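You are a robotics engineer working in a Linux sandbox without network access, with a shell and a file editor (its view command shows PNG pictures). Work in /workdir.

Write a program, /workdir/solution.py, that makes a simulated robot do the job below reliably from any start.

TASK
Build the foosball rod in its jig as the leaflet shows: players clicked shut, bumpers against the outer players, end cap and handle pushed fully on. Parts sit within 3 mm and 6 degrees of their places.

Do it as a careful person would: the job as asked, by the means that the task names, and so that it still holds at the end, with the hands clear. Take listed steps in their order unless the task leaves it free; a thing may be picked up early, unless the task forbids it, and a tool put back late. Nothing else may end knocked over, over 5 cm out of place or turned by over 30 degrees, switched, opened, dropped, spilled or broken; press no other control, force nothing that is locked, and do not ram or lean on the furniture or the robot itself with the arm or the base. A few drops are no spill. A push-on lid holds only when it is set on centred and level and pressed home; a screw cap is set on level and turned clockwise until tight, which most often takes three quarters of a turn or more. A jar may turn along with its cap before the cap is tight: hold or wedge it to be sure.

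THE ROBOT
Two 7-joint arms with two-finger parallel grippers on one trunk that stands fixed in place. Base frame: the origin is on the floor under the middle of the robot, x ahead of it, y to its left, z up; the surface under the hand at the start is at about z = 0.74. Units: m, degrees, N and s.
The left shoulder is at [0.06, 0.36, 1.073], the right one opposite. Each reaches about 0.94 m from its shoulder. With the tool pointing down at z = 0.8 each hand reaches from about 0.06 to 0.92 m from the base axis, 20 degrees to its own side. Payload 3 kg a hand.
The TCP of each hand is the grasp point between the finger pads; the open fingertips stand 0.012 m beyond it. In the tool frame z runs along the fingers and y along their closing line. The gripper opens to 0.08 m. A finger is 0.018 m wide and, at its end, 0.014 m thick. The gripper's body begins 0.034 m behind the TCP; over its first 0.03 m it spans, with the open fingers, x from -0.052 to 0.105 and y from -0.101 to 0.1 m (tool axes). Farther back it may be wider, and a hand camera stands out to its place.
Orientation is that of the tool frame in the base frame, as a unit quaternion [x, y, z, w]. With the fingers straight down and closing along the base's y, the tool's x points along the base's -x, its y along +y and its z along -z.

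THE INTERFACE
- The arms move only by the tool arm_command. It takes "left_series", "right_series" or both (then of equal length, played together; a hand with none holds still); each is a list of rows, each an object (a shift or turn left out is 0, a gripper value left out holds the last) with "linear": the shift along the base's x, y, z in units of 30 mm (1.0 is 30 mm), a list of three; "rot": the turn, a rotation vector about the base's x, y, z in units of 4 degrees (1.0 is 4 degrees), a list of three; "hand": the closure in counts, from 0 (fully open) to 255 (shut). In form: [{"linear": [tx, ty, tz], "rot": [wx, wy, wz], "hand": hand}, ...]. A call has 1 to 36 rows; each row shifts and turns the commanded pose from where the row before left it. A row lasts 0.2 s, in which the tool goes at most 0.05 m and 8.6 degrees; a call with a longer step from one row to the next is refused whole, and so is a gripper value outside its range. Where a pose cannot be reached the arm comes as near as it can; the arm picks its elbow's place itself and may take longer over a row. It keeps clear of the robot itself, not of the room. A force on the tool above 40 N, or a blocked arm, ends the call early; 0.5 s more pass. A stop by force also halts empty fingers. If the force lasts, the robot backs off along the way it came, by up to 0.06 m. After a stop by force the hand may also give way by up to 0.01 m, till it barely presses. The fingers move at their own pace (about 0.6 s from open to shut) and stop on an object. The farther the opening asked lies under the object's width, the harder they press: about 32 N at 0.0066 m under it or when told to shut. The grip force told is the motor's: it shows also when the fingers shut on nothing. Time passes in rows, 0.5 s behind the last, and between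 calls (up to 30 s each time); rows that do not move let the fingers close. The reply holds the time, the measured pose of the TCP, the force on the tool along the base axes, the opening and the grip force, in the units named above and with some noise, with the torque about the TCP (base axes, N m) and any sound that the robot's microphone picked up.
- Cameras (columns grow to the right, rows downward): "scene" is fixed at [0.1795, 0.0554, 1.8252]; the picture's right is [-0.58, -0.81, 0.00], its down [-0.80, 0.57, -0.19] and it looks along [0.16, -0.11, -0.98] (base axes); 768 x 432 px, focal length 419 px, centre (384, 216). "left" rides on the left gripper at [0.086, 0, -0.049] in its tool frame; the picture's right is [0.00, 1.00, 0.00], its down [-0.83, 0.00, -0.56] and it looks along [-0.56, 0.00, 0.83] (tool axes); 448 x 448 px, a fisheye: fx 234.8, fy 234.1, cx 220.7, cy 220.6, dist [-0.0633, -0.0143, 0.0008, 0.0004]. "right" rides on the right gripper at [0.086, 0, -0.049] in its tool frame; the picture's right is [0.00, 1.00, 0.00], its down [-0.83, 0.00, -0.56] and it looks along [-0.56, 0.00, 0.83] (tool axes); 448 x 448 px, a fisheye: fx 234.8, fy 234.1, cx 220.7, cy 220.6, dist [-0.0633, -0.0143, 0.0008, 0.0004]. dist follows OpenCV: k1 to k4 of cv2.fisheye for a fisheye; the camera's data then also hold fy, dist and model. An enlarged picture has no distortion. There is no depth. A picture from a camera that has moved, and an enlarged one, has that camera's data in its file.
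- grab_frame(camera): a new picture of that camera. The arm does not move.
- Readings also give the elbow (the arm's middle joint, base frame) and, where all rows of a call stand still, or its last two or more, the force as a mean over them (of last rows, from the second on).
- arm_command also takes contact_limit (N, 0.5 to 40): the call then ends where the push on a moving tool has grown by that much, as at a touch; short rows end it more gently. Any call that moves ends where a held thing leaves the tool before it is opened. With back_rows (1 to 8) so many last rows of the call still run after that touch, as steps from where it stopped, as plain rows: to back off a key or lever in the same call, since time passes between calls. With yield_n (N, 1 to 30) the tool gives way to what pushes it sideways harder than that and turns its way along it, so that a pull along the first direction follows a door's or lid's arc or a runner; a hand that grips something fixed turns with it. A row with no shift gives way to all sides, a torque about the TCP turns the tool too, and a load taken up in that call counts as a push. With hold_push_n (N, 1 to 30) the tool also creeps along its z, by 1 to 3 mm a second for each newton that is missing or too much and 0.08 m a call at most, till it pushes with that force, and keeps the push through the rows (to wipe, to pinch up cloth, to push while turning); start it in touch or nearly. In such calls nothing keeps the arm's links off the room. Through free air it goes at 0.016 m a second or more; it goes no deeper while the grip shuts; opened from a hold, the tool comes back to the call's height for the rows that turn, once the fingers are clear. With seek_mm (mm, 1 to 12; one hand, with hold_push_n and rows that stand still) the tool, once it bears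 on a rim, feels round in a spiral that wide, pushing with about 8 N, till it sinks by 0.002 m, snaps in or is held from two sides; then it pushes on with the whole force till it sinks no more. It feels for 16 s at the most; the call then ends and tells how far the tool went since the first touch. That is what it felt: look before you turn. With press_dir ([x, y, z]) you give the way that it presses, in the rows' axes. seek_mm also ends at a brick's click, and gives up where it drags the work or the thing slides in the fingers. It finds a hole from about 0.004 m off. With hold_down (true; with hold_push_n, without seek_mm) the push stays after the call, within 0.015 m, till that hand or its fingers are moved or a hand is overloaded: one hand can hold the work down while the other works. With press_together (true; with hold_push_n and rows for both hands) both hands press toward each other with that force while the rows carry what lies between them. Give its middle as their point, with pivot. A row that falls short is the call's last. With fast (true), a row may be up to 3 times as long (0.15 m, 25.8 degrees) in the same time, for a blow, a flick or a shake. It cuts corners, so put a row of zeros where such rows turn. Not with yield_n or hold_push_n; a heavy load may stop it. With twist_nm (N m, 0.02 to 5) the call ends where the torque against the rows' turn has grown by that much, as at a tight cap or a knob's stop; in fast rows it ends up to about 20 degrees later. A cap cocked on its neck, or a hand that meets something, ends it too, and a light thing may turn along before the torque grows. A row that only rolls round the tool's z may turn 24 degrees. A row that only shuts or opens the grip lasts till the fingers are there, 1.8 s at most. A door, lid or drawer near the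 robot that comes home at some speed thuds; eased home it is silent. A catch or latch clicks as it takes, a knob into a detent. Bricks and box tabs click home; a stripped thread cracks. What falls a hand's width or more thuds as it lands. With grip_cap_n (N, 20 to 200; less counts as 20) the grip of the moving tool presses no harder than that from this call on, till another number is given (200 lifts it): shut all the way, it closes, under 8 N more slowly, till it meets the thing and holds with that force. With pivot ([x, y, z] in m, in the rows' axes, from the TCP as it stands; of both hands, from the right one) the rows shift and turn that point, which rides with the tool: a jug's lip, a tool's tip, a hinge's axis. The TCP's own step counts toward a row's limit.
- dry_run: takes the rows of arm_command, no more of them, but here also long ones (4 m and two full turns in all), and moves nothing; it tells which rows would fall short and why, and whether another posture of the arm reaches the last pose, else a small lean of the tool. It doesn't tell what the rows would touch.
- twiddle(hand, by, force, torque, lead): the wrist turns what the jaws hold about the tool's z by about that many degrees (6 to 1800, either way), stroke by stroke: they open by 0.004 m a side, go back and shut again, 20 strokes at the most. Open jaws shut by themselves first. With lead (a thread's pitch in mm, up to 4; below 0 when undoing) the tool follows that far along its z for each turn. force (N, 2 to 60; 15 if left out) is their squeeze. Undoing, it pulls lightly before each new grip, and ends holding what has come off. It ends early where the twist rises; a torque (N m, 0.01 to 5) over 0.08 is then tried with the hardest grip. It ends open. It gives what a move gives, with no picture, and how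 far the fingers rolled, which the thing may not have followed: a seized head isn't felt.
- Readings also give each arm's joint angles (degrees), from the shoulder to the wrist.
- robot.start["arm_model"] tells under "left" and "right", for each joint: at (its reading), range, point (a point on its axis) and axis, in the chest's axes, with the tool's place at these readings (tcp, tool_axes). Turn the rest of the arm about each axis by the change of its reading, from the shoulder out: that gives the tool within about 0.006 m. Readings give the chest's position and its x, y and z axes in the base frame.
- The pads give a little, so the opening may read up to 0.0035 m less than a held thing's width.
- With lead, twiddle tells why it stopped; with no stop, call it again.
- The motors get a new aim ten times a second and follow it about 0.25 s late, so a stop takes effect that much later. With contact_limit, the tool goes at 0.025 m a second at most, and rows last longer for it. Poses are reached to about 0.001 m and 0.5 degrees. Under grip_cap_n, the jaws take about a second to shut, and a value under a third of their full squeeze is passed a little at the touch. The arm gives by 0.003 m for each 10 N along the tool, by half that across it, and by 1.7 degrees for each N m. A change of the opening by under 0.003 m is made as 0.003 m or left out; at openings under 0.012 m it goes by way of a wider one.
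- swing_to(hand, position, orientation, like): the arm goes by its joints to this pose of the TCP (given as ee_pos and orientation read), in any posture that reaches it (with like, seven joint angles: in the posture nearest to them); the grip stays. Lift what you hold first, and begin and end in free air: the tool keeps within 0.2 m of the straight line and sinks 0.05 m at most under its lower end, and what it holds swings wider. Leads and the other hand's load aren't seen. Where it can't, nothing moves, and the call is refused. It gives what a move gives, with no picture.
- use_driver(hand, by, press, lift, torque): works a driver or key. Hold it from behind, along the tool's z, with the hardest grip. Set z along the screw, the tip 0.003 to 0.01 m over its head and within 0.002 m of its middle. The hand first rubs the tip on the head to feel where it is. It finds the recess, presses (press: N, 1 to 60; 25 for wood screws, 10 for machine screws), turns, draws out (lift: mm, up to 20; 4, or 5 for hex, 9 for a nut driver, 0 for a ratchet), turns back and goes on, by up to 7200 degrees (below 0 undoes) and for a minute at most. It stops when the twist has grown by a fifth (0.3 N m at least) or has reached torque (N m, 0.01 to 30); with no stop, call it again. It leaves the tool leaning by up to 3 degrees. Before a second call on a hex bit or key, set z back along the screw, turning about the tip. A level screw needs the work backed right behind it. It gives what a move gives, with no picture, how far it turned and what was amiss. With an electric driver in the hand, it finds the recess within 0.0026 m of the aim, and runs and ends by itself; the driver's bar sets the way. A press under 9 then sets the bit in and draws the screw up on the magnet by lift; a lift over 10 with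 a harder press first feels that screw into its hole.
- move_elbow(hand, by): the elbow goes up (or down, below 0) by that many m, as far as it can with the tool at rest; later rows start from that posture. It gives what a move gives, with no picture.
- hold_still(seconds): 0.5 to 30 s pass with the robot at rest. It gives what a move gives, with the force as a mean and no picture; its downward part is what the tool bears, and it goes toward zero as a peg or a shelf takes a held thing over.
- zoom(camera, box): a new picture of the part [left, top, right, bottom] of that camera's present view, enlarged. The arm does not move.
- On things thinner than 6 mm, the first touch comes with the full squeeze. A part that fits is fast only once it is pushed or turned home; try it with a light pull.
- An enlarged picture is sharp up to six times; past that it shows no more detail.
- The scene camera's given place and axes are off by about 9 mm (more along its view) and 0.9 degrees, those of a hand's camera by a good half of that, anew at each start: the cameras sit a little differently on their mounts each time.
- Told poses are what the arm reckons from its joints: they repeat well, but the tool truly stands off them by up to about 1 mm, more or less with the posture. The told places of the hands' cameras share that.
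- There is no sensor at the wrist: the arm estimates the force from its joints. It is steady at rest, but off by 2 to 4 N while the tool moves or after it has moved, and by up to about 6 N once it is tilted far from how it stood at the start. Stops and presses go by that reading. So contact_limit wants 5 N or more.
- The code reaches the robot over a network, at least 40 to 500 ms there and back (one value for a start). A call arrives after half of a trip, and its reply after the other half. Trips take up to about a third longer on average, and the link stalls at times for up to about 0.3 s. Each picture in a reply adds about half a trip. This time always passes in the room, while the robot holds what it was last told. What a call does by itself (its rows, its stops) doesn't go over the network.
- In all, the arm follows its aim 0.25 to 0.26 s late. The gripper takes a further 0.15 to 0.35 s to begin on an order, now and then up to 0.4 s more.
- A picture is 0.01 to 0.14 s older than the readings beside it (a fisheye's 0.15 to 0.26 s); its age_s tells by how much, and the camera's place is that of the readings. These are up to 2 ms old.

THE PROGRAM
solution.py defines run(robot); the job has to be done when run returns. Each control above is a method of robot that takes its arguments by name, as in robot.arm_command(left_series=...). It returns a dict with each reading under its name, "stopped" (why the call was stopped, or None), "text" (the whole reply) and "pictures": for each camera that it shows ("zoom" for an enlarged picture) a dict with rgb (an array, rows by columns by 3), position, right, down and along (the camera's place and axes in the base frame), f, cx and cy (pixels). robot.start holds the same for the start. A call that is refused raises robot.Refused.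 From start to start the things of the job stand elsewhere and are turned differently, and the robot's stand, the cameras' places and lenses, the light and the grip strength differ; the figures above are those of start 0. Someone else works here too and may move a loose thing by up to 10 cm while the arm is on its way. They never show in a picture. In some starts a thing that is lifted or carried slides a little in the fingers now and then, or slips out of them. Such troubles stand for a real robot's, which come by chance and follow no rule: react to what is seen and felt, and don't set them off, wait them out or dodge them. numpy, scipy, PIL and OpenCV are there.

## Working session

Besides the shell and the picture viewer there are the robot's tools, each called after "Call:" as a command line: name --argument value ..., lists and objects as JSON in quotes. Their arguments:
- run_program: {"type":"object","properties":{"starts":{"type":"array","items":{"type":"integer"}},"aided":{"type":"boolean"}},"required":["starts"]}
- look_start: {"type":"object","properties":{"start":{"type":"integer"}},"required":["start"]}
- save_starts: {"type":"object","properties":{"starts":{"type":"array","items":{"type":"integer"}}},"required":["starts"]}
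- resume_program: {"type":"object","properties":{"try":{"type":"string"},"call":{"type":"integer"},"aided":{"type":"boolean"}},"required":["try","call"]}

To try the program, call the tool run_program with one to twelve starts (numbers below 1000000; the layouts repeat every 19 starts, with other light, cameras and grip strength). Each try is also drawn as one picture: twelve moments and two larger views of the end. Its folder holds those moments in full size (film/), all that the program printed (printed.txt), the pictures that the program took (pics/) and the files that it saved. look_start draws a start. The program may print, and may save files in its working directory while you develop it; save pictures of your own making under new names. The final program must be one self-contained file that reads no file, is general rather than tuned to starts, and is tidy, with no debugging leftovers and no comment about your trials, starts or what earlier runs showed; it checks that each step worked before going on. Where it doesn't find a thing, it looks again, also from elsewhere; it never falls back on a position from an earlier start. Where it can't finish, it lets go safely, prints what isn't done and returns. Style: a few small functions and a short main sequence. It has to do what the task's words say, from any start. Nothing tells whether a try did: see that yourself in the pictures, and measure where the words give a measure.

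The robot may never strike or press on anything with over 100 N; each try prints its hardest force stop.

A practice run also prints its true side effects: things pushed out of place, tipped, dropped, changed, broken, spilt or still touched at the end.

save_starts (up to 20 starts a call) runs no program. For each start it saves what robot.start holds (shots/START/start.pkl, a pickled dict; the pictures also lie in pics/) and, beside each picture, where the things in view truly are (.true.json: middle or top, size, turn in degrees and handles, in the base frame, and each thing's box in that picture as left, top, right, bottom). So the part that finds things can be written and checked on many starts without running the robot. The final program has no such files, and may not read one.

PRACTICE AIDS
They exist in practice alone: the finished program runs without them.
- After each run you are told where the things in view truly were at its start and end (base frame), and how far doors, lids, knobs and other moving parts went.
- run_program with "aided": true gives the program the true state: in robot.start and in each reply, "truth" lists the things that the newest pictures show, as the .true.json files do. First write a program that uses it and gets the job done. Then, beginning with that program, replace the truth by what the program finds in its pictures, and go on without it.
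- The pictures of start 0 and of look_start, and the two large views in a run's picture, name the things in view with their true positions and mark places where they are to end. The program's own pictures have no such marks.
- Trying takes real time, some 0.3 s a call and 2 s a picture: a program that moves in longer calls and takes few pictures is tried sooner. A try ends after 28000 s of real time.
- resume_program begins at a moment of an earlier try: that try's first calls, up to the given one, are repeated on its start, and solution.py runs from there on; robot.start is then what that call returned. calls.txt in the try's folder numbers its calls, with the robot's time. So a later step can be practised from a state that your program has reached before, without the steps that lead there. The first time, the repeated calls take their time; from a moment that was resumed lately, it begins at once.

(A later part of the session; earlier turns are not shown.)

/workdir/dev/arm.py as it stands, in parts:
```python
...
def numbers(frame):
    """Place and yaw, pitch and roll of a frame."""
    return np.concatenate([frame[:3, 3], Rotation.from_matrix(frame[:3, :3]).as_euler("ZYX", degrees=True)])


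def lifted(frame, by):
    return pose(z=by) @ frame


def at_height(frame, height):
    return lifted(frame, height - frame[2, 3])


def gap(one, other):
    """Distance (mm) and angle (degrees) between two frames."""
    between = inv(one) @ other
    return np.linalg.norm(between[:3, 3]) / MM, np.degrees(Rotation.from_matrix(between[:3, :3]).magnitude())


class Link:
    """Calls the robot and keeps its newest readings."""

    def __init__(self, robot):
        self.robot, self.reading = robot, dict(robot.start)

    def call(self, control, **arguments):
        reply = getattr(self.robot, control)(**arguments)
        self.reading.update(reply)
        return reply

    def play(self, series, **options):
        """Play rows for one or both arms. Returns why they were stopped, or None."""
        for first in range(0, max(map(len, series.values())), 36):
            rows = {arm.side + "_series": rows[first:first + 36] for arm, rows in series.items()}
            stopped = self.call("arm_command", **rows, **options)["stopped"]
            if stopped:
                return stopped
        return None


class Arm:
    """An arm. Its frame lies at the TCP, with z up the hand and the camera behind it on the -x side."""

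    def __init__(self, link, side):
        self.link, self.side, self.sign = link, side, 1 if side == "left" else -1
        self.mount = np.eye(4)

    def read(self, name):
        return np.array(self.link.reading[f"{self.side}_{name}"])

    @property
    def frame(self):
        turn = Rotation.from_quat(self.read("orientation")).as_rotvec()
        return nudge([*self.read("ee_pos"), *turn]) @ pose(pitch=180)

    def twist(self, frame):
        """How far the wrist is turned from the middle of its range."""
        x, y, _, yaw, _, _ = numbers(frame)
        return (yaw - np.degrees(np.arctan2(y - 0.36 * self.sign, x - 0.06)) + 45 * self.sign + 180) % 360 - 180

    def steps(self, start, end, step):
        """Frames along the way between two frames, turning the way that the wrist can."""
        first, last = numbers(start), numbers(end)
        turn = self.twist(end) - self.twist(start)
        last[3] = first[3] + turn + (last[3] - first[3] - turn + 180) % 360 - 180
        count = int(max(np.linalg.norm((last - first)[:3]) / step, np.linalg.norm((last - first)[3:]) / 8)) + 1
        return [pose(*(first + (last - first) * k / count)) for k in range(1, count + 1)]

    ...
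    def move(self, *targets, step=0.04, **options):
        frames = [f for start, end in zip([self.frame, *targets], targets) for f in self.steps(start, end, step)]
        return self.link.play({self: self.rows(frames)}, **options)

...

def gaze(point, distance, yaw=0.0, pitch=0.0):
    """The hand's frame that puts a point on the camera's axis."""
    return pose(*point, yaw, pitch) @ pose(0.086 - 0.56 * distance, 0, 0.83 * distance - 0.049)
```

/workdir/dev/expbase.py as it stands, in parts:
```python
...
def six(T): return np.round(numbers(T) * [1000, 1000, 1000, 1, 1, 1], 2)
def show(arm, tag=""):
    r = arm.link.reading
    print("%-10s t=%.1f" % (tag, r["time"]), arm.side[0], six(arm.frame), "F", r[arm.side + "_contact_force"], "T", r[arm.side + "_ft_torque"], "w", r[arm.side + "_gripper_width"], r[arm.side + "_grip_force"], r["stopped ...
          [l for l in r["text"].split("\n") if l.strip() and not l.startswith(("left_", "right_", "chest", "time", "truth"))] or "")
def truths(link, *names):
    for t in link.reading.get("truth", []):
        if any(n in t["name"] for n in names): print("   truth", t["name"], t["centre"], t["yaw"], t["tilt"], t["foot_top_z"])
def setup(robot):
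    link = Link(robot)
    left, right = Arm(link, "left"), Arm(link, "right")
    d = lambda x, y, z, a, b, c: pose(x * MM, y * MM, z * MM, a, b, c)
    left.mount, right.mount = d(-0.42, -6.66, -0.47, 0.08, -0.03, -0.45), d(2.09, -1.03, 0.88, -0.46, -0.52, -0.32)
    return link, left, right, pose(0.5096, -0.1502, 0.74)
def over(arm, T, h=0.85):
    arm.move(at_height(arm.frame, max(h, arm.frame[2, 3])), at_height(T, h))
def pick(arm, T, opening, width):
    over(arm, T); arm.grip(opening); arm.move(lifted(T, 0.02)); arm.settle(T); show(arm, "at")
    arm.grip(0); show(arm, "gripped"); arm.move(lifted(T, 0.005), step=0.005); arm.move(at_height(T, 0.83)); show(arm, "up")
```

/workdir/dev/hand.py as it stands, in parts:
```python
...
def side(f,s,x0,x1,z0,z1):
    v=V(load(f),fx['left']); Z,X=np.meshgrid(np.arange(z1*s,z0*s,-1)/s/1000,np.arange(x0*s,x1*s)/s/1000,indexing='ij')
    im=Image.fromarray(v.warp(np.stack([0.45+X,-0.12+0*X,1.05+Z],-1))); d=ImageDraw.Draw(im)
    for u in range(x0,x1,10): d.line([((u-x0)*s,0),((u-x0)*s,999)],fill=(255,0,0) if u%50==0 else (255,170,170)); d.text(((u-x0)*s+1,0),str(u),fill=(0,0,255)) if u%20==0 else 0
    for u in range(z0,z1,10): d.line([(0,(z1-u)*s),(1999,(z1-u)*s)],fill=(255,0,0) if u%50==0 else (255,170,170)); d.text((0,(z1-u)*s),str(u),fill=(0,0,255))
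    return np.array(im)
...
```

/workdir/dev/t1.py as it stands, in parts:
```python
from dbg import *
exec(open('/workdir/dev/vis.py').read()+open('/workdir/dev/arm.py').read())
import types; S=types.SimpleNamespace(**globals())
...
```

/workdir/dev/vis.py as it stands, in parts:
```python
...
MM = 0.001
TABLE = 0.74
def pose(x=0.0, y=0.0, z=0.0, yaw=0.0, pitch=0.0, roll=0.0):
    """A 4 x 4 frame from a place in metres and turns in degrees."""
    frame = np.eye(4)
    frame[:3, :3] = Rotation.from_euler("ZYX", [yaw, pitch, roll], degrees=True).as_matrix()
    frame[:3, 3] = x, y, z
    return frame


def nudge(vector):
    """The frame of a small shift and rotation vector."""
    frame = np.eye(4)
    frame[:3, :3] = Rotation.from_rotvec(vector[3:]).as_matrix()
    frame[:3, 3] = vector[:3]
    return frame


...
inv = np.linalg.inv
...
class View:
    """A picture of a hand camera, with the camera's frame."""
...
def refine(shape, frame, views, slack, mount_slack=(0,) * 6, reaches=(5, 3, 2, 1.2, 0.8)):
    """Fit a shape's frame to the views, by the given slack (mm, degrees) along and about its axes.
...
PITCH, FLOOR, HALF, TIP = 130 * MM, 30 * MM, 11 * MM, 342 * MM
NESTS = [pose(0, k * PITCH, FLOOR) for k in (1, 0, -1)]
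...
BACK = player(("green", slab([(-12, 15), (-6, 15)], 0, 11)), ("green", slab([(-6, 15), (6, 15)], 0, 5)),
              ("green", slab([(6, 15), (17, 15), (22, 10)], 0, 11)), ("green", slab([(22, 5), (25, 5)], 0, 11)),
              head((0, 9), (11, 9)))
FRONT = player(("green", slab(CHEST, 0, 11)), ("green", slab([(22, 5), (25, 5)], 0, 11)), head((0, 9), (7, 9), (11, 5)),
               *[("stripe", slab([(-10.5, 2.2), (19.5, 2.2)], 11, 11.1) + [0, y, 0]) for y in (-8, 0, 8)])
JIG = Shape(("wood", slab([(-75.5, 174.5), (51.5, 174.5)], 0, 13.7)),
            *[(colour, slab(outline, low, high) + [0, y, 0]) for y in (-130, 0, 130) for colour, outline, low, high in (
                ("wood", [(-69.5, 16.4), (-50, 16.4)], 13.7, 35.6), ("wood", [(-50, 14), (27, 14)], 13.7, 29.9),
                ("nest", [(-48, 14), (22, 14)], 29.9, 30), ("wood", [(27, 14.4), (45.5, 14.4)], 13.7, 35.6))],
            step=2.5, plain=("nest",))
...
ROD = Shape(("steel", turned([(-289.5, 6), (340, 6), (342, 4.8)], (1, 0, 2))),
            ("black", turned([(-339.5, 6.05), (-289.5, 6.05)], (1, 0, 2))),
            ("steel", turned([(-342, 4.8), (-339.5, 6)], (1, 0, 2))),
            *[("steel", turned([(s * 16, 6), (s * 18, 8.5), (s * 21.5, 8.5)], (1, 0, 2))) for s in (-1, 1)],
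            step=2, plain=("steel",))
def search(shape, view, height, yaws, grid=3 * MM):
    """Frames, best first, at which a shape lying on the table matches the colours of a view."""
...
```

View /workdir/runs/010_start0/film.png

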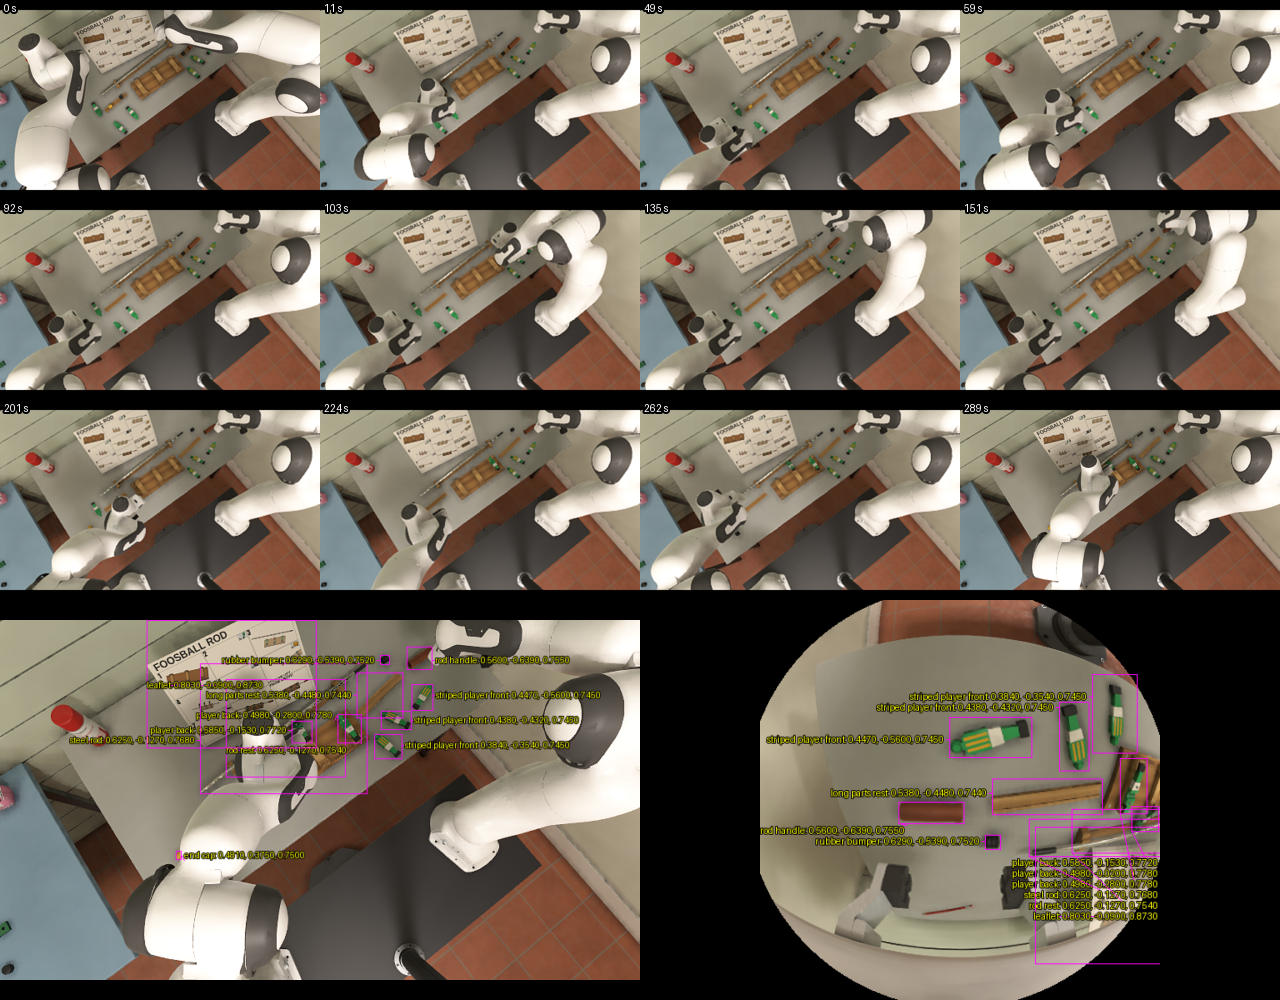

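```bash
cd /workdir
cat > dev/exp4.py <<'EOF'


def err(arm, T):
    a = arm.frame
    return np.round(np.r_[(a[:3, 3] - T[:3, 3]) / MM, Rotation.from_matrix(a[:3, :3] @ T[:3, :3].T).as_rotvec(degrees=True)], 1).tolist()
def run(robot):
    link, left, right, jig = setup(robot)
    right.move(pose(0.45, -0.6, 0.95))
    for T, d in ((pose(0.51, -0.1, 0.85), (0, 0, 1)), (pose(0.51, 0.2, 0.85, -90), (0, 1, 0)), (pose(0.41, 0.1, 0.85, 30), (0, 0, 1))):
        d = np.array(d) * MM
        print("plain")
        left.move(pose(0.45, 0.25, 0.9, -40), pose(*d * 40) @ T); left.move(T, step=0.02); print(err(left, T))
        for k in range(7):
            left.move(T); print(err(left, T))
        link.call("hold_still", seconds=3); print("held", err(left, T))
        print("advance")
        left.move(pose(0.45, 0.25, 0.9, -40), pose(*d * 40) @ T)
        for k in (24, 19, 14, 10, 7, 4, 2, 0):
            P = pose(*d * k) @ T; left.move(P, step=0.005); print(k, err(left, P))
EOF
cat dev/vis.py dev/arm.py dev/expbase.py dev/exp4.py > solution.py
```

```text
(no output)
```

Call:
run_program --starts '[0]' --aided true

```text
start 0: the program ran to its end; ended at 79 s after 58 calls; force stops 0; side effects: none; picture: runs/011_start0/film.png
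truly, at the start (base frame, m): player back middle [0.372, 0.227, 0.748], turned -76.0 degrees; player back middle [0.554, 0.283, 0.748], turned 89.0 degrees; player back middle [0.402, 0.117, 0.748], turned 98.0 degrees; steel rod middle [0.625, -0.127, 0.768], turned 3.0 degrees; rubber bumper middle [0.523, 0.117, 0.757], turned 95.0 degrees; rubber bumper middle [0.526, -0.379, 0.757], turned 9.0 degrees; end cap middle [0.516, 0.203, 0.756], turned -85.0 degrees; striped player front middle [0.438, -0.432, 0.745], turned -66.0 degrees; striped player front middle [0.384, -0.354, 0.745], turned -79.0 degrees; striped player front middle [0.447, -0.56, 0.745], turned -161.0 degrees; rod handle middle [0.543, -0.48, 0.76], turned 100.0 degrees; short parts rest middle [0.52, 0.161, 0.744], turned -85.0 degrees; rod rest middle [0.625, -0.127, 0.754], turned -87.0 degrees; long parts rest middle [0.538, -0.448, 0.744], turned -81.0 degrees; lid middle [0.97, 0.39, 0.893], turned -80.0 degrees; leaflet middle [0.803, -0.09, 0.873], turned -97.0 degrees
truly, at the end (base frame, m): player back middle [0.372, 0.227, 0.748], turned -76.0 degrees; player back middle [0.554, 0.283, 0.748], turned 89.0 degrees; player back middle [0.402, 0.117, 0.748], turned 98.0 degrees; steel rod middle [0.625, -0.127, 0.768], turned 3.0 degrees; rubber bumper middle [0.523, 0.117, 0.757], turned 95.0 degrees; rubber bumper middle [0.526, -0.379, 0.757], turned 9.0 degrees; end cap middle [0.516, 0.203, 0.756], turned -85.0 degrees; striped player front middle [0.438, -0.432, 0.745], turned -66.0 degrees; striped player front middle [0.384, -0.354, 0.745], turned -79.0 degrees; striped player front middle [0.447, -0.56, 0.745], turned -161.0 degrees; rod handle middle [0.543, -0.48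, 0.76], turned 100.0 degrees; short parts rest middle [0.52, 0.161, 0.744], turned -85.0 degrees; long parts rest middle [0.538, -0.448, 0.744], turned -81.0 degrees; rod rest middle [0.625, -0.127, 0.754], turned -87.0 degrees; leaflet middle [0.803, -0.09, 0.873], turned -97.0 degrees
plain
[0.0, 0.3, -0.1, -0.3, 0.2, -0.2]
[-0.4, 0.1, -0.3, 0.1, 0.0, -0.2]
[0.5, -0.2, -0.2, 0.1, -0.0, 0.3]
[-0.1, 0.1, 0.3, 0.1, 0.0, -0.2]
[-0.1, 0.1, 0.4, 0.1, -0.0, 0.3]
[0.4, 0.5, 0.1, -0.3, -0.1, -0.1]
[-0.7, -1.0, 0.0, 0.2, 0.0, -0.1]
[0.6, 0.0, 0.2, 0.1, -0.1, -0.1]
held [0.6, 0.0, 0.2, 0.1, -0.1, -0.1]
advance
24 [-0.1, 0.2, 0.2, -0.2, 0.1, -0.2]
19 [-0.3, -0.5, -0.8, 0.2, -0.2, -0.2]
14 [0.0, -0.1, -0.2, -0.3, 0.1, 0.3]
10 [0.2, -0.2, 0.9, 0.2, -0.2, -0.2]
7 [0.2, 0.2, -0.1, -0.3, 0.1, 0.3]
4 [0.5, -0.2, -0.2, 0.3, 0.2, -0.2]
2 [-0.8, 0.8, -0.1, 0.2, -0.2, -0.2]
0 [0.6, -0.6, 0.2, -0.3, 0.1, 0.3]
plain
[-0.2, -0.1, -0.3, 0.1, -0.2, 0.4]
[-0.5, -0.4, 0.3, -0.1, 0.2, -0.0]
[0.3, 0.4, 0.5, -0.1, 0.2, -0.0]
[-0.3, -0.4, -0.1, 0.2, -0.1, -0.0]
[-0.1, -0.3, -0.1, -0.1, -0.2, -0.2]
[0.4, 0.7, -0.2, -0.1, -0.1, -0.2]
[-0.2, -0.5, 0.0, 0.1, 0.1, 0.3]
[0.1, -0.4, -0.1, 0.1, 0.1, 0.3]
held [0.2, -0.4, 0.0, 0.1, 0.1, 0.3]
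advance
24 [-0.3, 0.4, 0.6, -0.1, -0.2, 0.2]
19 [0.5, 0.3, -0.7, -0.1, -0.2, 0.2]
14 [0.2, -0.1, 0.5, 0.1, 0.2, 0.2]
10 [-0.3, -0.0, -0.6, -0.1, -0.2, -0.3]
7 [-0.3, 0.2, 0.5, 0.2, 0.3, 0.2]
4 [0.5, -0.3, -0.5, -0.2, -0.2, 0.3]
2 [-0.8, -0.1, 0.6, 0.6, -0.1, -0.3]
0 [0.5, 0.5, -0.1, -0.2, 0.1, -0.0]
plain
[-0.7, -0.4, 0.3, 0.1, 0.0, 0.0]
[0.5, 0.5, 0.3, 0.1, 0.0, 0.0]
[0.1, -0.9, -0.6, -0.5, -0.0, 0.0]
[-0.4, 0.7, 0.1, 0.1, -0.3, 0.0]
[0.4, 0.0, 0.1, 0.3, 0.1, 0.0]
[-0.2, -0.7, 0.2, -0.1, 0.4, 0.0]
[0.4, 0.4, 0.3, -0.5, -0.0, 0.0]
[0.4, 0.1, -0.7, 0.1, -0.3, 0.0]
held [0.4, 0.2, -0.6, 0.1, -0.3, 0.0]
advance
24 [0.2, -0.2, 0.0, -0.4, -0.1, 0.1]
19 [0.1, -0.1, 0.3, -0.1, 0.3, 0.1]
14 [0.2, 0.1, -0.4, 0.4, -0.0, -0.5]
10 [-0.1, 0.0, 0.7, 0.0, -0.5, 0.0]
7 [-0.7, 0.5, -0.2, -0.1, 0.3, 0.0]
4 [0.2, -0.1, -0.4, -0.1, 0.3, 0.0]
2 [0.5, 0.0, 0.2, 0.1, -0.4, 0.0]
0 [-0.3, -1.1, 0.2, -0.1, 0.3, 0.1]
```

```bash
cd /workdir && cat runs/011_start0/printed.txt | head -24
```

```text
plain
[0.0, 0.3, -0.1, -0.3, 0.2, -0.2]
[-0.4, 0.1, -0.3, 0.1, 0.0, -0.2]
[0.5, -0.2, -0.2, 0.1, -0.0, 0.3]
[-0.1, 0.1, 0.3, 0.1, 0.0, -0.2]
[-0.1, 0.1, 0.4, 0.1, -0.0, 0.3]
[0.4, 0.5, 0.1, -0.3, -0.1, -0.1]
[-0.7, -1.0, 0.0, 0.2, 0.0, -0.1]
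[0.6, 0.0, 0.2, 0.1, -0.1, -0.1]
held [0.6, 0.0, 0.2, 0.1, -0.1, -0.1]
advance
24 [-0.1, 0.2, 0.2, -0.2, 0.1, -0.2]
19 [-0.3, -0.5, -0.8, 0.2, -0.2, -0.2]
14 [0.0, -0.1, -0.2, -0.3, 0.1, 0.3]
10 [0.2, -0.2, 0.9, 0.2, -0.2, -0.2]
7 [0.2, 0.2, -0.1, -0.3, 0.1, 0.3]
4 [0.5, -0.2, -0.2, 0.3, 0.2, -0.2]
2 [-0.8, 0.8, -0.1, 0.2, -0.2, -0.2]
0 [0.6, -0.6, 0.2, -0.3, 0.1, 0.3]
plain
[-0.2, -0.1, -0.3, 0.1, -0.2, 0.4]
[-0.5, -0.4, 0.3, -0.1, 0.2, -0.0]
[0.3, 0.4, 0.5, -0.1, 0.2, -0.0]
[-0.3, -0.4, -0.1, 0.2, -0.1, -0.0]
```

```bash
cd /workdir && cat > dev/exp4.py <<'EOF'


def err(arm, T):
    a = arm.frame
    return np.round(np.r_[(a[:3, 3] - T[:3, 3]) / MM, Rotation.from_matrix(a[:3, :3] @ T[:3, :3].T).as_rotvec(degrees=True)], 1).tolist()
def go(arm, T, step=0.04):
    fr = arm.steps(arm.aim, T, step)
    rows = [{"linear": ((b[:3, 3] - a[:3, 3]) / 0.03).tolist(), "rot": (Rotation.from_matrix(b[:3, :3] @ a[:3, :3].T).as_rotvec(degrees=True) / 4).tolist()} for a, b in zip([arm.aim, *fr], fr)]
    arm.link.play({arm: rows}); arm.aim = T
def run(robot):
    link, left, right, jig = setup(robot)
    left.aim = left.frame
    right.move(pose(0.45, -0.6, 0.95))
    for T, d in ((pose(0.51, -0.1, 0.85), (0, 0, 1)), (pose(0.51, 0.2, 0.85, -90), (0, 1, 0)), (pose(0.41, 0.1, 0.85, 30), (0, 0, 1))):
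        d = np.array(d) * MM
        go(left, pose(0.45, 0.25, 0.9, -40)); go(left, pose(*d * 40) @ T); print("open loop", err(left, pose(*d * 40) @ T))
        for k in (14, 7, 3, 0):
            P = pose(*d * k) @ T; go(left, P, step=0.005); print(k, err(left, P))
        for k in range(4):
            go(left, pose(*(T[:3, 3] - left.frame[:3, 3]) * 0.7) @ left.aim); print("pos only", err(left, T))
        go(left, pose(0.45, 0.25, 0.9, -40)); go(left, pose(*d * 40) @ T); off = np.zeros(3)
        for k in (18, 12, 7, 3, 0):
            P = pose(*d * k) @ T; go(left, pose(*off) @ P, step=0.005); print("adv", k, err(left, P)); off -= np.array(err(left, P)[:3]) * MM * 0.8
EOF
cat dev/vis.py dev/arm.py dev/expbase.py dev/exp4.py > solution.py
```

```text
(no output)
```

Call:
run_program --starts '[0]' --aided true

```text
start 0: the program ran to its end; ended at 67 s after 52 calls; force stops 0; side effects: none; picture: runs/012_start0/film.png
truly, at the start (base frame, m): player back middle [0.372, 0.227, 0.748], turned -76.0 degrees; player back middle [0.554, 0.283, 0.748], turned 89.0 degrees; player back middle [0.402, 0.117, 0.748], turned 98.0 degrees; steel rod middle [0.625, -0.127, 0.768], turned 3.0 degrees; rubber bumper middle [0.523, 0.117, 0.757], turned 95.0 degrees; rubber bumper middle [0.526, -0.379, 0.757], turned 9.0 degrees; end cap middle [0.516, 0.203, 0.756], turned -85.0 degrees; striped player front middle [0.438, -0.432, 0.745], turned -66.0 degrees; striped player front middle [0.384, -0.354, 0.745], turned -79.0 degrees; striped player front middle [0.447, -0.56, 0.745], turned -161.0 degrees; rod handle middle [0.543, -0.48, 0.76], turned 100.0 degrees; short parts rest middle [0.52, 0.161, 0.744], turned -85.0 degrees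; rod rest middle [0.625, -0.127, 0.754], turned -87.0 degrees; long parts rest middle [0.538, -0.448, 0.744], turned -81.0 degrees; lid middle [0.97, 0.39, 0.893], turned -80.0 degrees; leaflet middle [0.803, -0.09, 0.873], turned -97.0 degrees
truly, at the end (base frame, m): player back middle [0.372, 0.227, 0.748], turned -76.0 degrees; player back middle [0.554, 0.283, 0.748], turned 89.0 degrees; player back middle [0.402, 0.117, 0.748], turned 98.0 degrees; steel rod middle [0.625, -0.127, 0.768], turned 3.0 degrees; rubber bumper middle [0.523, 0.117, 0.757], turned 95.0 degrees; rubber bumper middle [0.526, -0.379, 0.757], turned 9.0 degrees; end cap middle [0.516, 0.203, 0.756], turned -85.0 degrees; striped player front middle [0.438, -0.432, 0.745], turned -66.0 degrees; striped player front middle [0.384, -0.354, 0.745], turned -79.0 degrees; striped player front middle [0.447, -0.56, 0.745], turned -161.0 degrees; rod handle middle [0.543, -0.48, 0.76], turned 100.0 degrees; short parts rest middle [0.52, 0.161, 0.744], turned -85.0 degrees; long parts rest middle [0.538, -0.448, 0.744], turned -81.0 degrees; rod rest middle [0.625, -0.127, 0.754], turned -87.0 degrees; leaflet middle [0.803, -0.09, 0.873], turned -97.0 degrees
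open loop [0.4, -0.1, -0.3, 0.1, 0.3, 0.1]
14 [-0.2, -0.1, 0.2, -0.1, 0.2, 0.0]
7 [-0.2, 0.1, 0.4, 0.0, 0.2, 0.0]
3 [0.5, -0.2, 0.5, -0.1, 0.2, 0.0]
0 [0.3, -0.3, -0.2, -0.1, 0.2, 0.0]
pos only [0.3, -0.2, 0.1, -0.1, 0.2, 0.0]
pos only [0.3, -0.3, 0.1, -0.1, 0.2, 0.0]
pos only [-0.3, 0.0, 0.2, -0.1, 0.2, 0.0]
pos only [-0.3, 0.0, 0.1, -0.1, 0.2, 0.0]
adv 18 [0.8, -0.4, -0.1, 0.1, 0.3, -0.0]
adv 12 [0.5, -0.1, 0.7, 0.1, 0.2, -0.0]
adv 7 [-0.4, 0.3, 0.5, 0.1, 0.2, -0.0]
adv 3 [0.6, -0.3, -0.1, 0.1, 0.2, -0.0]
adv 0 [-0.5, 0.4, -0.6, 0.1, 0.2, -0.0]
open loop [1.7, -0.8, 1.1, -0.1, -0.2, -0.0]
14 [1.5, -0.4, 0.7, -0.1, -0.1, -0.0]
7 [0.9, -0.6, 0.8, -0.1, -0.1, -0.0]
3 [1.2, -0.9, 0.9, -0.1, -0.1, -0.0]
0 [1.2, -0.1, 0.7, -0.1, -0.1, -0.0]
pos only [0.3, -1.0, -0.5, -0.1, -0.1, -0.0]
pos only [0.0, 0.4, 0.8, -0.1, -0.1, 0.2]
pos only [0.0, 0.8, -0.6, -0.1, -0.1, -0.0]
pos only [0.5, -0.7, -0.4, -0.1, -0.1, -0.0]
adv 18 [2.0, -0.2, 1.3, -0.2, -0.2, -0.0]
adv 12 [0.2, 0.2, -0.2, -0.2, -0.2, 0.2]
adv 7 [-0.2, -0.2, -0.1, -0.2, -0.2, -0.0]
adv 3 [0.1, 0.7, -0.4, -0.2, -0.1, -0.0]
adv 0 [-0.1, -0.3, 0.1, -0.2, -0.1, 0.2]
open loop [2.2, 0.0, 0.8, -0.1, 0.2, 0.1]
14 [2.3, 0.0, 1.1, -0.2, 0.2, -0.1]
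7 [2.4, 0.1, 1.0, -0.2, 0.2, -0.2]
3 [2.3, 0.1, 0.4, -0.2, 0.2, -0.1]
0 [2.4, 0.1, 1.2, -0.2, 0.2, -0.2]
pos only [0.9, -0.4, 0.4, -0.2, 0.2, -0.2]
pos only [0.3, 0.4, 0.3, -0.2, 0.2, -0.1]
pos only [-0.5, -0.5, 0.1, -0.2, 0.2, -0.2]
pos only [0.2, 0.3, -0.6, -0.2, 0.2, -0.1]
adv 18 [2.9, -1.2, 1.4, 0.1, -0.3, -0.1]
adv 12 [0.4, 0.3, -0.2, 0.1, -0.2, -0.1]
adv 7 [-0.2, -0.6, 0.0, 0.1, -0.2, -0.1]
adv 3 [0.2, 0.0, -0.3, 0.1, -0.2, -0.1]
adv 0 [0.4, 0.3, 0.3, 0.1, -0.3, -0.1]
```

```bash
cd /workdir
python - <<'EOF'
import re
s=open('/workdir/dev/arm.py').read()
a=s.index('class Link:'); b=s.index('def gaze')
new='''class Link:
    """Calls the robot and keeps its newest readings."""

    def __init__(self, robot):
        self.robot, self.reading = robot, dict(robot.start)

    def call(self, control, **arguments):
        reply = getattr(self.robot, control)(**arguments)
        self.reading.update(reply)
        return reply

    def play(self, paths, **options):
        """Lead one or both hands through lists of frames. Returns why they were stopped, or None."""
        for first in range(0, max(map(len, paths.values())), 36):
            series = {arm.side + "_series": arm.rows(path[first:first + 36]) for arm, path in paths.items()}
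            stopped = self.call("arm_command", **series, **options)["stopped"]
            for arm, path in paths.items():
                arm.arrive(path[first:first + 36][-1])
            if stopped:
                return stopped
        return None


class Arm:
    """An arm. Its frame lies at the TCP, with z up the hand and the camera behind it on the -x side."""

    def __init__(self, link, side):
        self.link, self.side, self.sign = link, side, 1 if side == "left" else -1
        self.mount, self.aim = np.eye(4), self.frame

    def read(self, name):
        return np.array(self.link.reading[f"{self.side}_{name}"])

    @property
    def frame(self):
        turn = Rotation.from_quat(self.read("orientation")).as_rotvec()
        return nudge([*self.read("ee_pos"), *turn]) @ pose(pitch=180)

    def twist(self, frame):
        """How far the wrist is turned from the middle of its range."""
        x, y, _, yaw, _, _ = numbers(frame)
        return (yaw - np.degrees(np.arctan2(y - 0.36 * self.sign, x - 0.06)) + 45 * self.sign + 180) % 360 - 180

    def steps(self, start, end, step):
        """Frames along the way between two frames, turning the way that the wrist can."""
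        first, last = numbers(start), numbers(end)
        turn = self.twist(end) - self.twist(start)
        last[3] = first[3] + turn + (last[3] - first[3] - turn + 180) % 360 - 180
        count = int(max(np.linalg.norm((last - first)[:3]) / step, np.linalg.norm((last - first)[3:]) / 8)) + 1
        return [pose(*(first + (last - first) * k / count)) for k in range(1, count + 1)]

    def rows(self, frames):
        return [{"linear": ((b[:3, 3] - a[:3, 3]) / 0.03).tolist(),
                 "rot": (Rotation.from_matrix(b[:3, :3] @ a[:3, :3].T).as_rotvec(degrees=True) / 4).tolist()}
                for a, b in zip([self.aim, *frames], frames)]

    def arrive(self, target):
        """Reckon where the arm now aims. It lands with a little scatter, so small misses count only in part."""
        miss = inv(target) @ self.frame
        share = 0.4 if gap(target, self.frame)[0] < 1.2 and not self.link.reading["stopped"] else 1
        self.aim = target @ nudge(share * np.append(miss[:3, 3], Rotation.from_matrix(miss[:3, :3]).as_rotvec()))

    def move(self, *targets, step=0.04, **options):
        path = [f for start, end in zip([self.aim, *targets], targets) for f in self.steps(start, end, step)]
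        return self.link.play({self: path}, **options)

    def settle(self, target):
        """Go to a frame and correct what the arm falls short of it."""
        for _ in range(4):
            if self.move(target, step=0.01) or max(gap(self.frame, target)) < 0.6:
                break

    def grip(self, width, **options):
        self.link.call("arm_command", **{self.side + "_series": [{"hand": 255 * (1 - width / 0.08)}]}, **options)

    def look(self):
        return View(self.link.call("grab_frame", camera=self.side)["pictures"][self.side], self.mount)


'''
open('/workdir/dev/arm.py','w').write(s[:a]+new+s[b:])
s=open('/workdir/dev/expbase.py').read()
s=s.replace('not l.startswith(("left_", "right_", "chest", "time", "truth"))','not l.startswith(("left", "right", "chest", "time", "truth", "stopped in"))').replace('r["stopped"] or ""','(r["stopped"] or "")[:70]')
open('/workdir/dev/expbase.py','w').write(s)
EOF
cat > dev/exp5.py <<'EOF'


def get_player(arm, shape, x, y, along, up):
    for attempt in range(3):
        arm.grip(0.08)
        over(arm, gaze((x, y, 0.74), 0.2, 0, 10), 0.87)
        v = arm.look()
        c = sorted([f for f, s in search(BACK, v, TABLE + 0.009, range(0, 360, 10))], key=lambda f: np.hypot(f[0, 3] - x, f[1, 3] - y))
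        P, q, _ = refine(shape, c[0], [v], (5, 5, 0, 0, 0, 8)); print("player", six(P @ pose(-0.012)), q)
        G = P @ pose(along, 0, up)
        over(arm, G); arm.grip(0.046); arm.move(lifted(G, 0.025)); v = arm.look()
        P2, q, _ = refine(shape, P, [v], (3, 3, 0, 0, 0, 3)); print("close", six(inv(P) @ P2), q)
        if q > 0.4: break
    G = P2 @ pose(along, 0, up)
    arm.move(lifted(G, 0.012)); arm.settle(G); show(arm, "at"); held = inv(arm.frame) @ P2
    arm.grip(0); show(arm, "gripped"); arm.move(at_height(G, 0.83))
    return held

def run(robot):
    link, left, right, jig = setup(robot)
    right.move(pose(0.45, -0.6, 0.95))
    for arm, T, r, to in ((left, pose(0.523, 0.117, 0.757, -85), 0.012, (0.42, 0.36)), (left, pose(0.516, 0.203, 0.756, -85), 0.0105, (0.49, 0.42)),
                          (right, pose(0.526, -0.379, 0.757, 99), 0.012, (0.63, -0.56)), (right, pose(0.543, -0.48, 0.76, 100), 0.015, (0.56, -0.66))):
        T = lifted(T, 0.0045)
        pick(arm, T, 2 * r + 0.016, 2 * r)
        P = pose(*to, 0.74 + r + 0.0045, -90 * arm.sign)
        over(arm, P, 0.83); arm.move(lifted(P, 0.01)); arm.settle(lifted(P, 0.0002))
        arm.grip(2 * r + 0.004); arm.grip(2 * r + 0.016); arm.move(lifted(P, 0.06))
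    right.move(pose(0.45, -0.6, 0.95))
    for k, (x, y) in enumerate(((0.402, 0.117), (0.372, 0.227), (0.554, 0.283))):
        held = get_player(left, BACK, x, y, 0.0025, 0.015)
        N = jig @ NESTS[2 - k]
        over(left, N @ inv(held), 0.83); left.move(lifted(N @ inv(held), 0.015))
        v = left.look()
        H, q, _ = refine(BACK, left.frame @ held, [v], (3, 2, 2, 1, 3, 1)); held2 = inv(left.frame) @ H
        J, q2, _ = refine(JIG, jig, [v], (2, 2, 1, 0, 0, 0.3), reaches=(3, 2, 1.2, 0.8))
        print("held", six(held), six(held2), q, "jig", six(J), q2)
        G = J @ NESTS[2 - k] @ inv(held2)
        left.settle(lifted(G, 0.007))
        left.move(lifted(G, -0.003), step=0.002, contact_limit=6); show(left, "set")
        left.grip(0.042); left.move(lifted(G, 0.06))
    print("ROD", link.reading["time"])
    R = pose(0.625, -0.127, 0.768, 3)
    hold = {left: pose(0, 0.28, 0.0035, -90), right: pose(0, -0.28, 0.0035, 90)}
    V = []
    for arm in hold:
        over(arm, R @ hold[arm], 0.87); arm.grip(0.034); arm.move(lifted(R @ hold[arm], 0.05))
    for arm in hold:
        V.append(arm.look()); Q, q, _ = refine(ROD, R, V[-1:], (5, 5, 0, 0, 0, 1)); print("rod", six(Q), q)
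    R, q, _ = refine(ROD, R, V, (5, 5, 1, 0, 0, 1)); print("rod", six(R), q)
    def both(*Ts, step=0.01, **kw):
        paths = {a: [f @ hold[a] for s, e in zip(Ts, Ts[1:]) for f in left.steps(s, e, step)] for a in hold}
        return link.play(paths, **kw)
    for arm in hold: arm.move(lifted(R @ hold[arm], 0.01)); arm.settle(R @ hold[arm]); show(arm, "at rod")
    link.call("arm_command", left_series=[{"hand": 255}], right_series=[{"hand": 255}])
    for arm in hold: show(arm, "gripped")
    N = jig @ pose(z=FLOOR + HALF)
    both(R, at_height(R, 0.81), at_height(N, 0.81), lifted(N, 0.016))
    for arm in hold: show(arm, "above")
    V = [a.look() for a in hold]; truths(link, "rod")
    for v in V + [V]:
        Q, q, _ = refine(ROD, lifted(N, 0.016), v if isinstance(v, list) else [v], (3, 3, 1, 0.2, 0, 0.3)); print("rod", six(Q), q)
    both(lifted(N, 0.016), lifted(N, 0.0), step=0.002, contact_limit=8)
    for arm in hold: show(arm, "down")
    link.call("arm_command", left_series=[{"hand": 255 * 0.65}], right_series=[{"hand": 255 * 0.65}])
    both(N, lifted(N, 0.06))
    V = [a.look() for a in hold]; truths(link, "rod", "back")
    Q, q, _ = refine(ROD, N, V, (3, 3, 2, 0.2, 0, 0.3)); print("rod", six(Q), q)
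    left.move(pose(0.45, 0.4, 0.95))
    print("FRONTS", link.reading["time"])
    for k, (x, y) in enumerate(((0.384, -0.354), (0.438, -0.432), (0.447, -0.56))):
        held = get_player(right, FRONT, x, y, 0.018, 0.0155)
        N = jig @ NESTS[k] @ pose(z=HALF)
        over(right, N @ inv(held), 0.84); right.move(lifted(N @ inv(held), 0.018))
        v = right.look()
        H, q, _ = refine(FRONT, right.frame @ held, [v], (3, 2, 2, 1, 3, 1)); held2 = inv(right.frame) @ H
        J, q2, _ = refine(JIG, jig, [v], (2, 2, 1, 0, 0, 0.3), reaches=(3, 2, 1.2, 0.8))
        print("held", six(held), six(held2), q, "jig", six(J), q2)
        G = J @ NESTS[k] @ pose(z=HALF) @ inv(held2)
        right.settle(lifted(G, 0.008)); show(right, "above"); print(six(G))
        right.move(lifted(G, -0.003), step=0.002, contact_limit=8); show(right, "set")
        right.look(); truths(link, "front")
        right.grip(0.042); right.move(lifted(G, 0.03)); right.grip(0)
        right.look(); truths(link, "front")
        P = N @ pose(-0.003, 0, HALF + 0.012)
        right.move(lifted(P, 0.012))
        right.move(lifted(P, -0.012), step=0.002, contact_limit=30); show(right, "press")
        right.move(lifted(P, 0.06)); right.look(); truths(link, "front")
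EOF
cat dev/vis.py dev/arm.py dev/expbase.py dev/exp5.py > solution.py
```

```text
(no output)
```

Call:
run_program --starts '[0]' --aided true

```text
start 0: the program ran to its end; ended at 297 s after 235 calls; force stops 0; side effects: none; picture: runs/013_start0/film.png
truly, at the start (base frame, m): player back middle [0.372, 0.227, 0.748], turned -76.0 degrees; player back middle [0.554, 0.283, 0.748], turned 89.0 degrees; player back middle [0.402, 0.117, 0.748], turned 98.0 degrees; steel rod middle [0.625, -0.127, 0.768], turned 3.0 degrees; rubber bumper middle [0.523, 0.117, 0.757], turned 95.0 degrees; rubber bumper middle [0.526, -0.379, 0.757], turned 9.0 degrees; end cap middle [0.516, 0.203, 0.756], turned -85.0 degrees; striped player front middle [0.438, -0.432, 0.745], turned -66.0 degrees; striped player front middle [0.384, -0.354, 0.745], turned -79.0 degrees; striped player front middle [0.447, -0.56, 0.745], turned -161.0 degrees; rod handle middle [0.543, -0.48, 0.76], turned 100.0 degrees; short parts rest middle [0.52, 0.161, 0.744], turned -85.0 degrees; rod rest middle [0.625, -0.127, 0.754], turned -87.0 degrees; long parts rest middle [0.538, -0.448, 0.744], turned -81.0 degrees; lid middle [0.97, 0.39, 0.893], turned -80.0 degrees; leaflet middle [0.803, -0.09, 0.873], turned -97.0 degrees
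truly, at the end (base frame, m): player back middle [0.498, -0.15, 0.778], turned -90.0 degrees; player back middle [0.498, -0.02, 0.778], turned -90.0 degrees; player back middle [0.498, -0.28, 0.778], turned -90.0 degrees; steel rod middle [0.51, -0.15, 0.781], turned 0.0 degrees; rubber bumper middle [0.421, 0.359, 0.752], turned 180.0 degrees; rubber bumper middle [0.628, -0.56, 0.752], turned 0.0 degrees; striped player front middle [0.498, -0.149, 0.787], turned -91.0 degrees; striped player front middle [0.498, -0.02, 0.787], turned -90.0 degrees; striped player front middle [0.498, -0.28, 0.787], turned -89.0 degrees; rod handle middle [0.54, -0.659, 0.755], turned -1.0 degrees; long parts rest middle [0.538, -0.447, 0.744], turned -81.0 degrees; rod rest middle [0.625, -0.127, 0.754], turned -87.0 degrees; short parts rest middle [0.519, 0.161, 0.744], turned -86.0 degrees; leaflet middle [0.803, -0.09, 0.873], turned -97.0 degrees
 striped player front [0.497, -0.149, 0.788] -91.0 1 [0.781, 0.795]
   truth striped player front [0.498, -0.02, 0.787] -90.0 0 [0.781, 0.792]
   truth striped player front [0.447, -0.56, 0.745] -161.0 0 [0.74, 0.751]
press      t=261.2 r [ 507.6  -150.    804.3    -0.11    0.      0.  ] F [-0.8, -0.7, 1.1] T [-0.07, 0.04, -0.03] w 0.0 24.7 stopped in row 13 (right hand): the force on the tool changed by as mu ['heard: snap']
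   truth striped player front [0.498, -0.149, 0.787] -91.0 0 [0.781, 0.792]
   truth striped player front [0.498, -0.02, 0.787] -90.0 0 [0.781, 0.792]
   truth striped player front [0.447, -0.56, 0.745] -161.0 0 [0.74, 0.751]
player [ 445.75 -559.76  740.    -71.38    0.      0.  ] 0.8692142031281779
close [ 0.97  1.74  0.   -0.09  0.    0.  ] 0.7868148566063848
at         t=274.9 r [ 457.3  -588.4   755.    -71.45   -0.13   -0.19] F [1.9, -0.9, -2.2] T [0.08, 0.1, 0.03] w 0.046 0.0  
gripped    t=276.6 r [ 457.   -588.7   755.2   -71.45   -0.29   -0.21] F [1.0, -0.7, -2.9] T [0.14, 0.0, 0.02] w 0.0293 31.7  
held [-17.9   -0.03 -14.96  -0.02   0.13   0.19] [-18.35   0.48 -14.71   0.47  -0.81   0.1 ] 0.8265345350428277 jig [ 509.01 -149.28  740.16   -0.08    0.      0.  ] 0.4951305208909257
above      t=285.5 r [ 527.2  -280.    803.7    -0.34    0.92   -0.  ] F [0.5, 0.8, -0.5] T [-0.17, -0.07, -0.06] w 0.0293 31.2  
[ 527.38 -279.92  795.61   -0.55    0.81   -0.1 ]
set        t=287.3 r [ 528.   -279.9   797.     -0.34    0.92   -0.  ] F [-0.9, 0.1, 0.6] T [0.07, -0.21, -0.07] w 0.0293 31.9 stopped in row 6 (right hand): the force on the tool changed by as muc 
   truth striped player front [0.498, -0.149, 0.787] -91.0 0 [0.781, 0.792]
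   truth striped player front [0.498, -0.02, 0.787] -90.0 0 [0.781, 0.792]
   truth striped player front [0.497, -0.28, 0.788] -90.0 1 [0.782, 0.795]
   truth striped player front [0.498, -0.149, 0.787] -91.0 0 [0.781, 0.792]
   truth striped player front [0.498, -0.02, 0.787] -90.0 0 [0.781, 0.792]
   truth striped player front [0.497, -0.28, 0.788] -89.0 1 [0.781, 0.795]
press      t=295.4 r [ 507.3  -280.3   804.1     0.11    0.11    0.11] F [-0.3, 0.5, 1.1] T [-0.07, -0.05, 0.05] w 0.0 24.8 stopped in row 13 (right hand): the force on the tool changed by as mu ['heard: snap']
   truth striped player front [0.498, -0.149, 0.787] -91.0 0 [0.781, 0.792]
   truth striped player front [0.498, -0.02, 0.787] -90.0 0 [0.781, 0.792]
   truth striped player front [0.498, -0.28, 0.787] -89.0 0 [0.781, 0.792]
```

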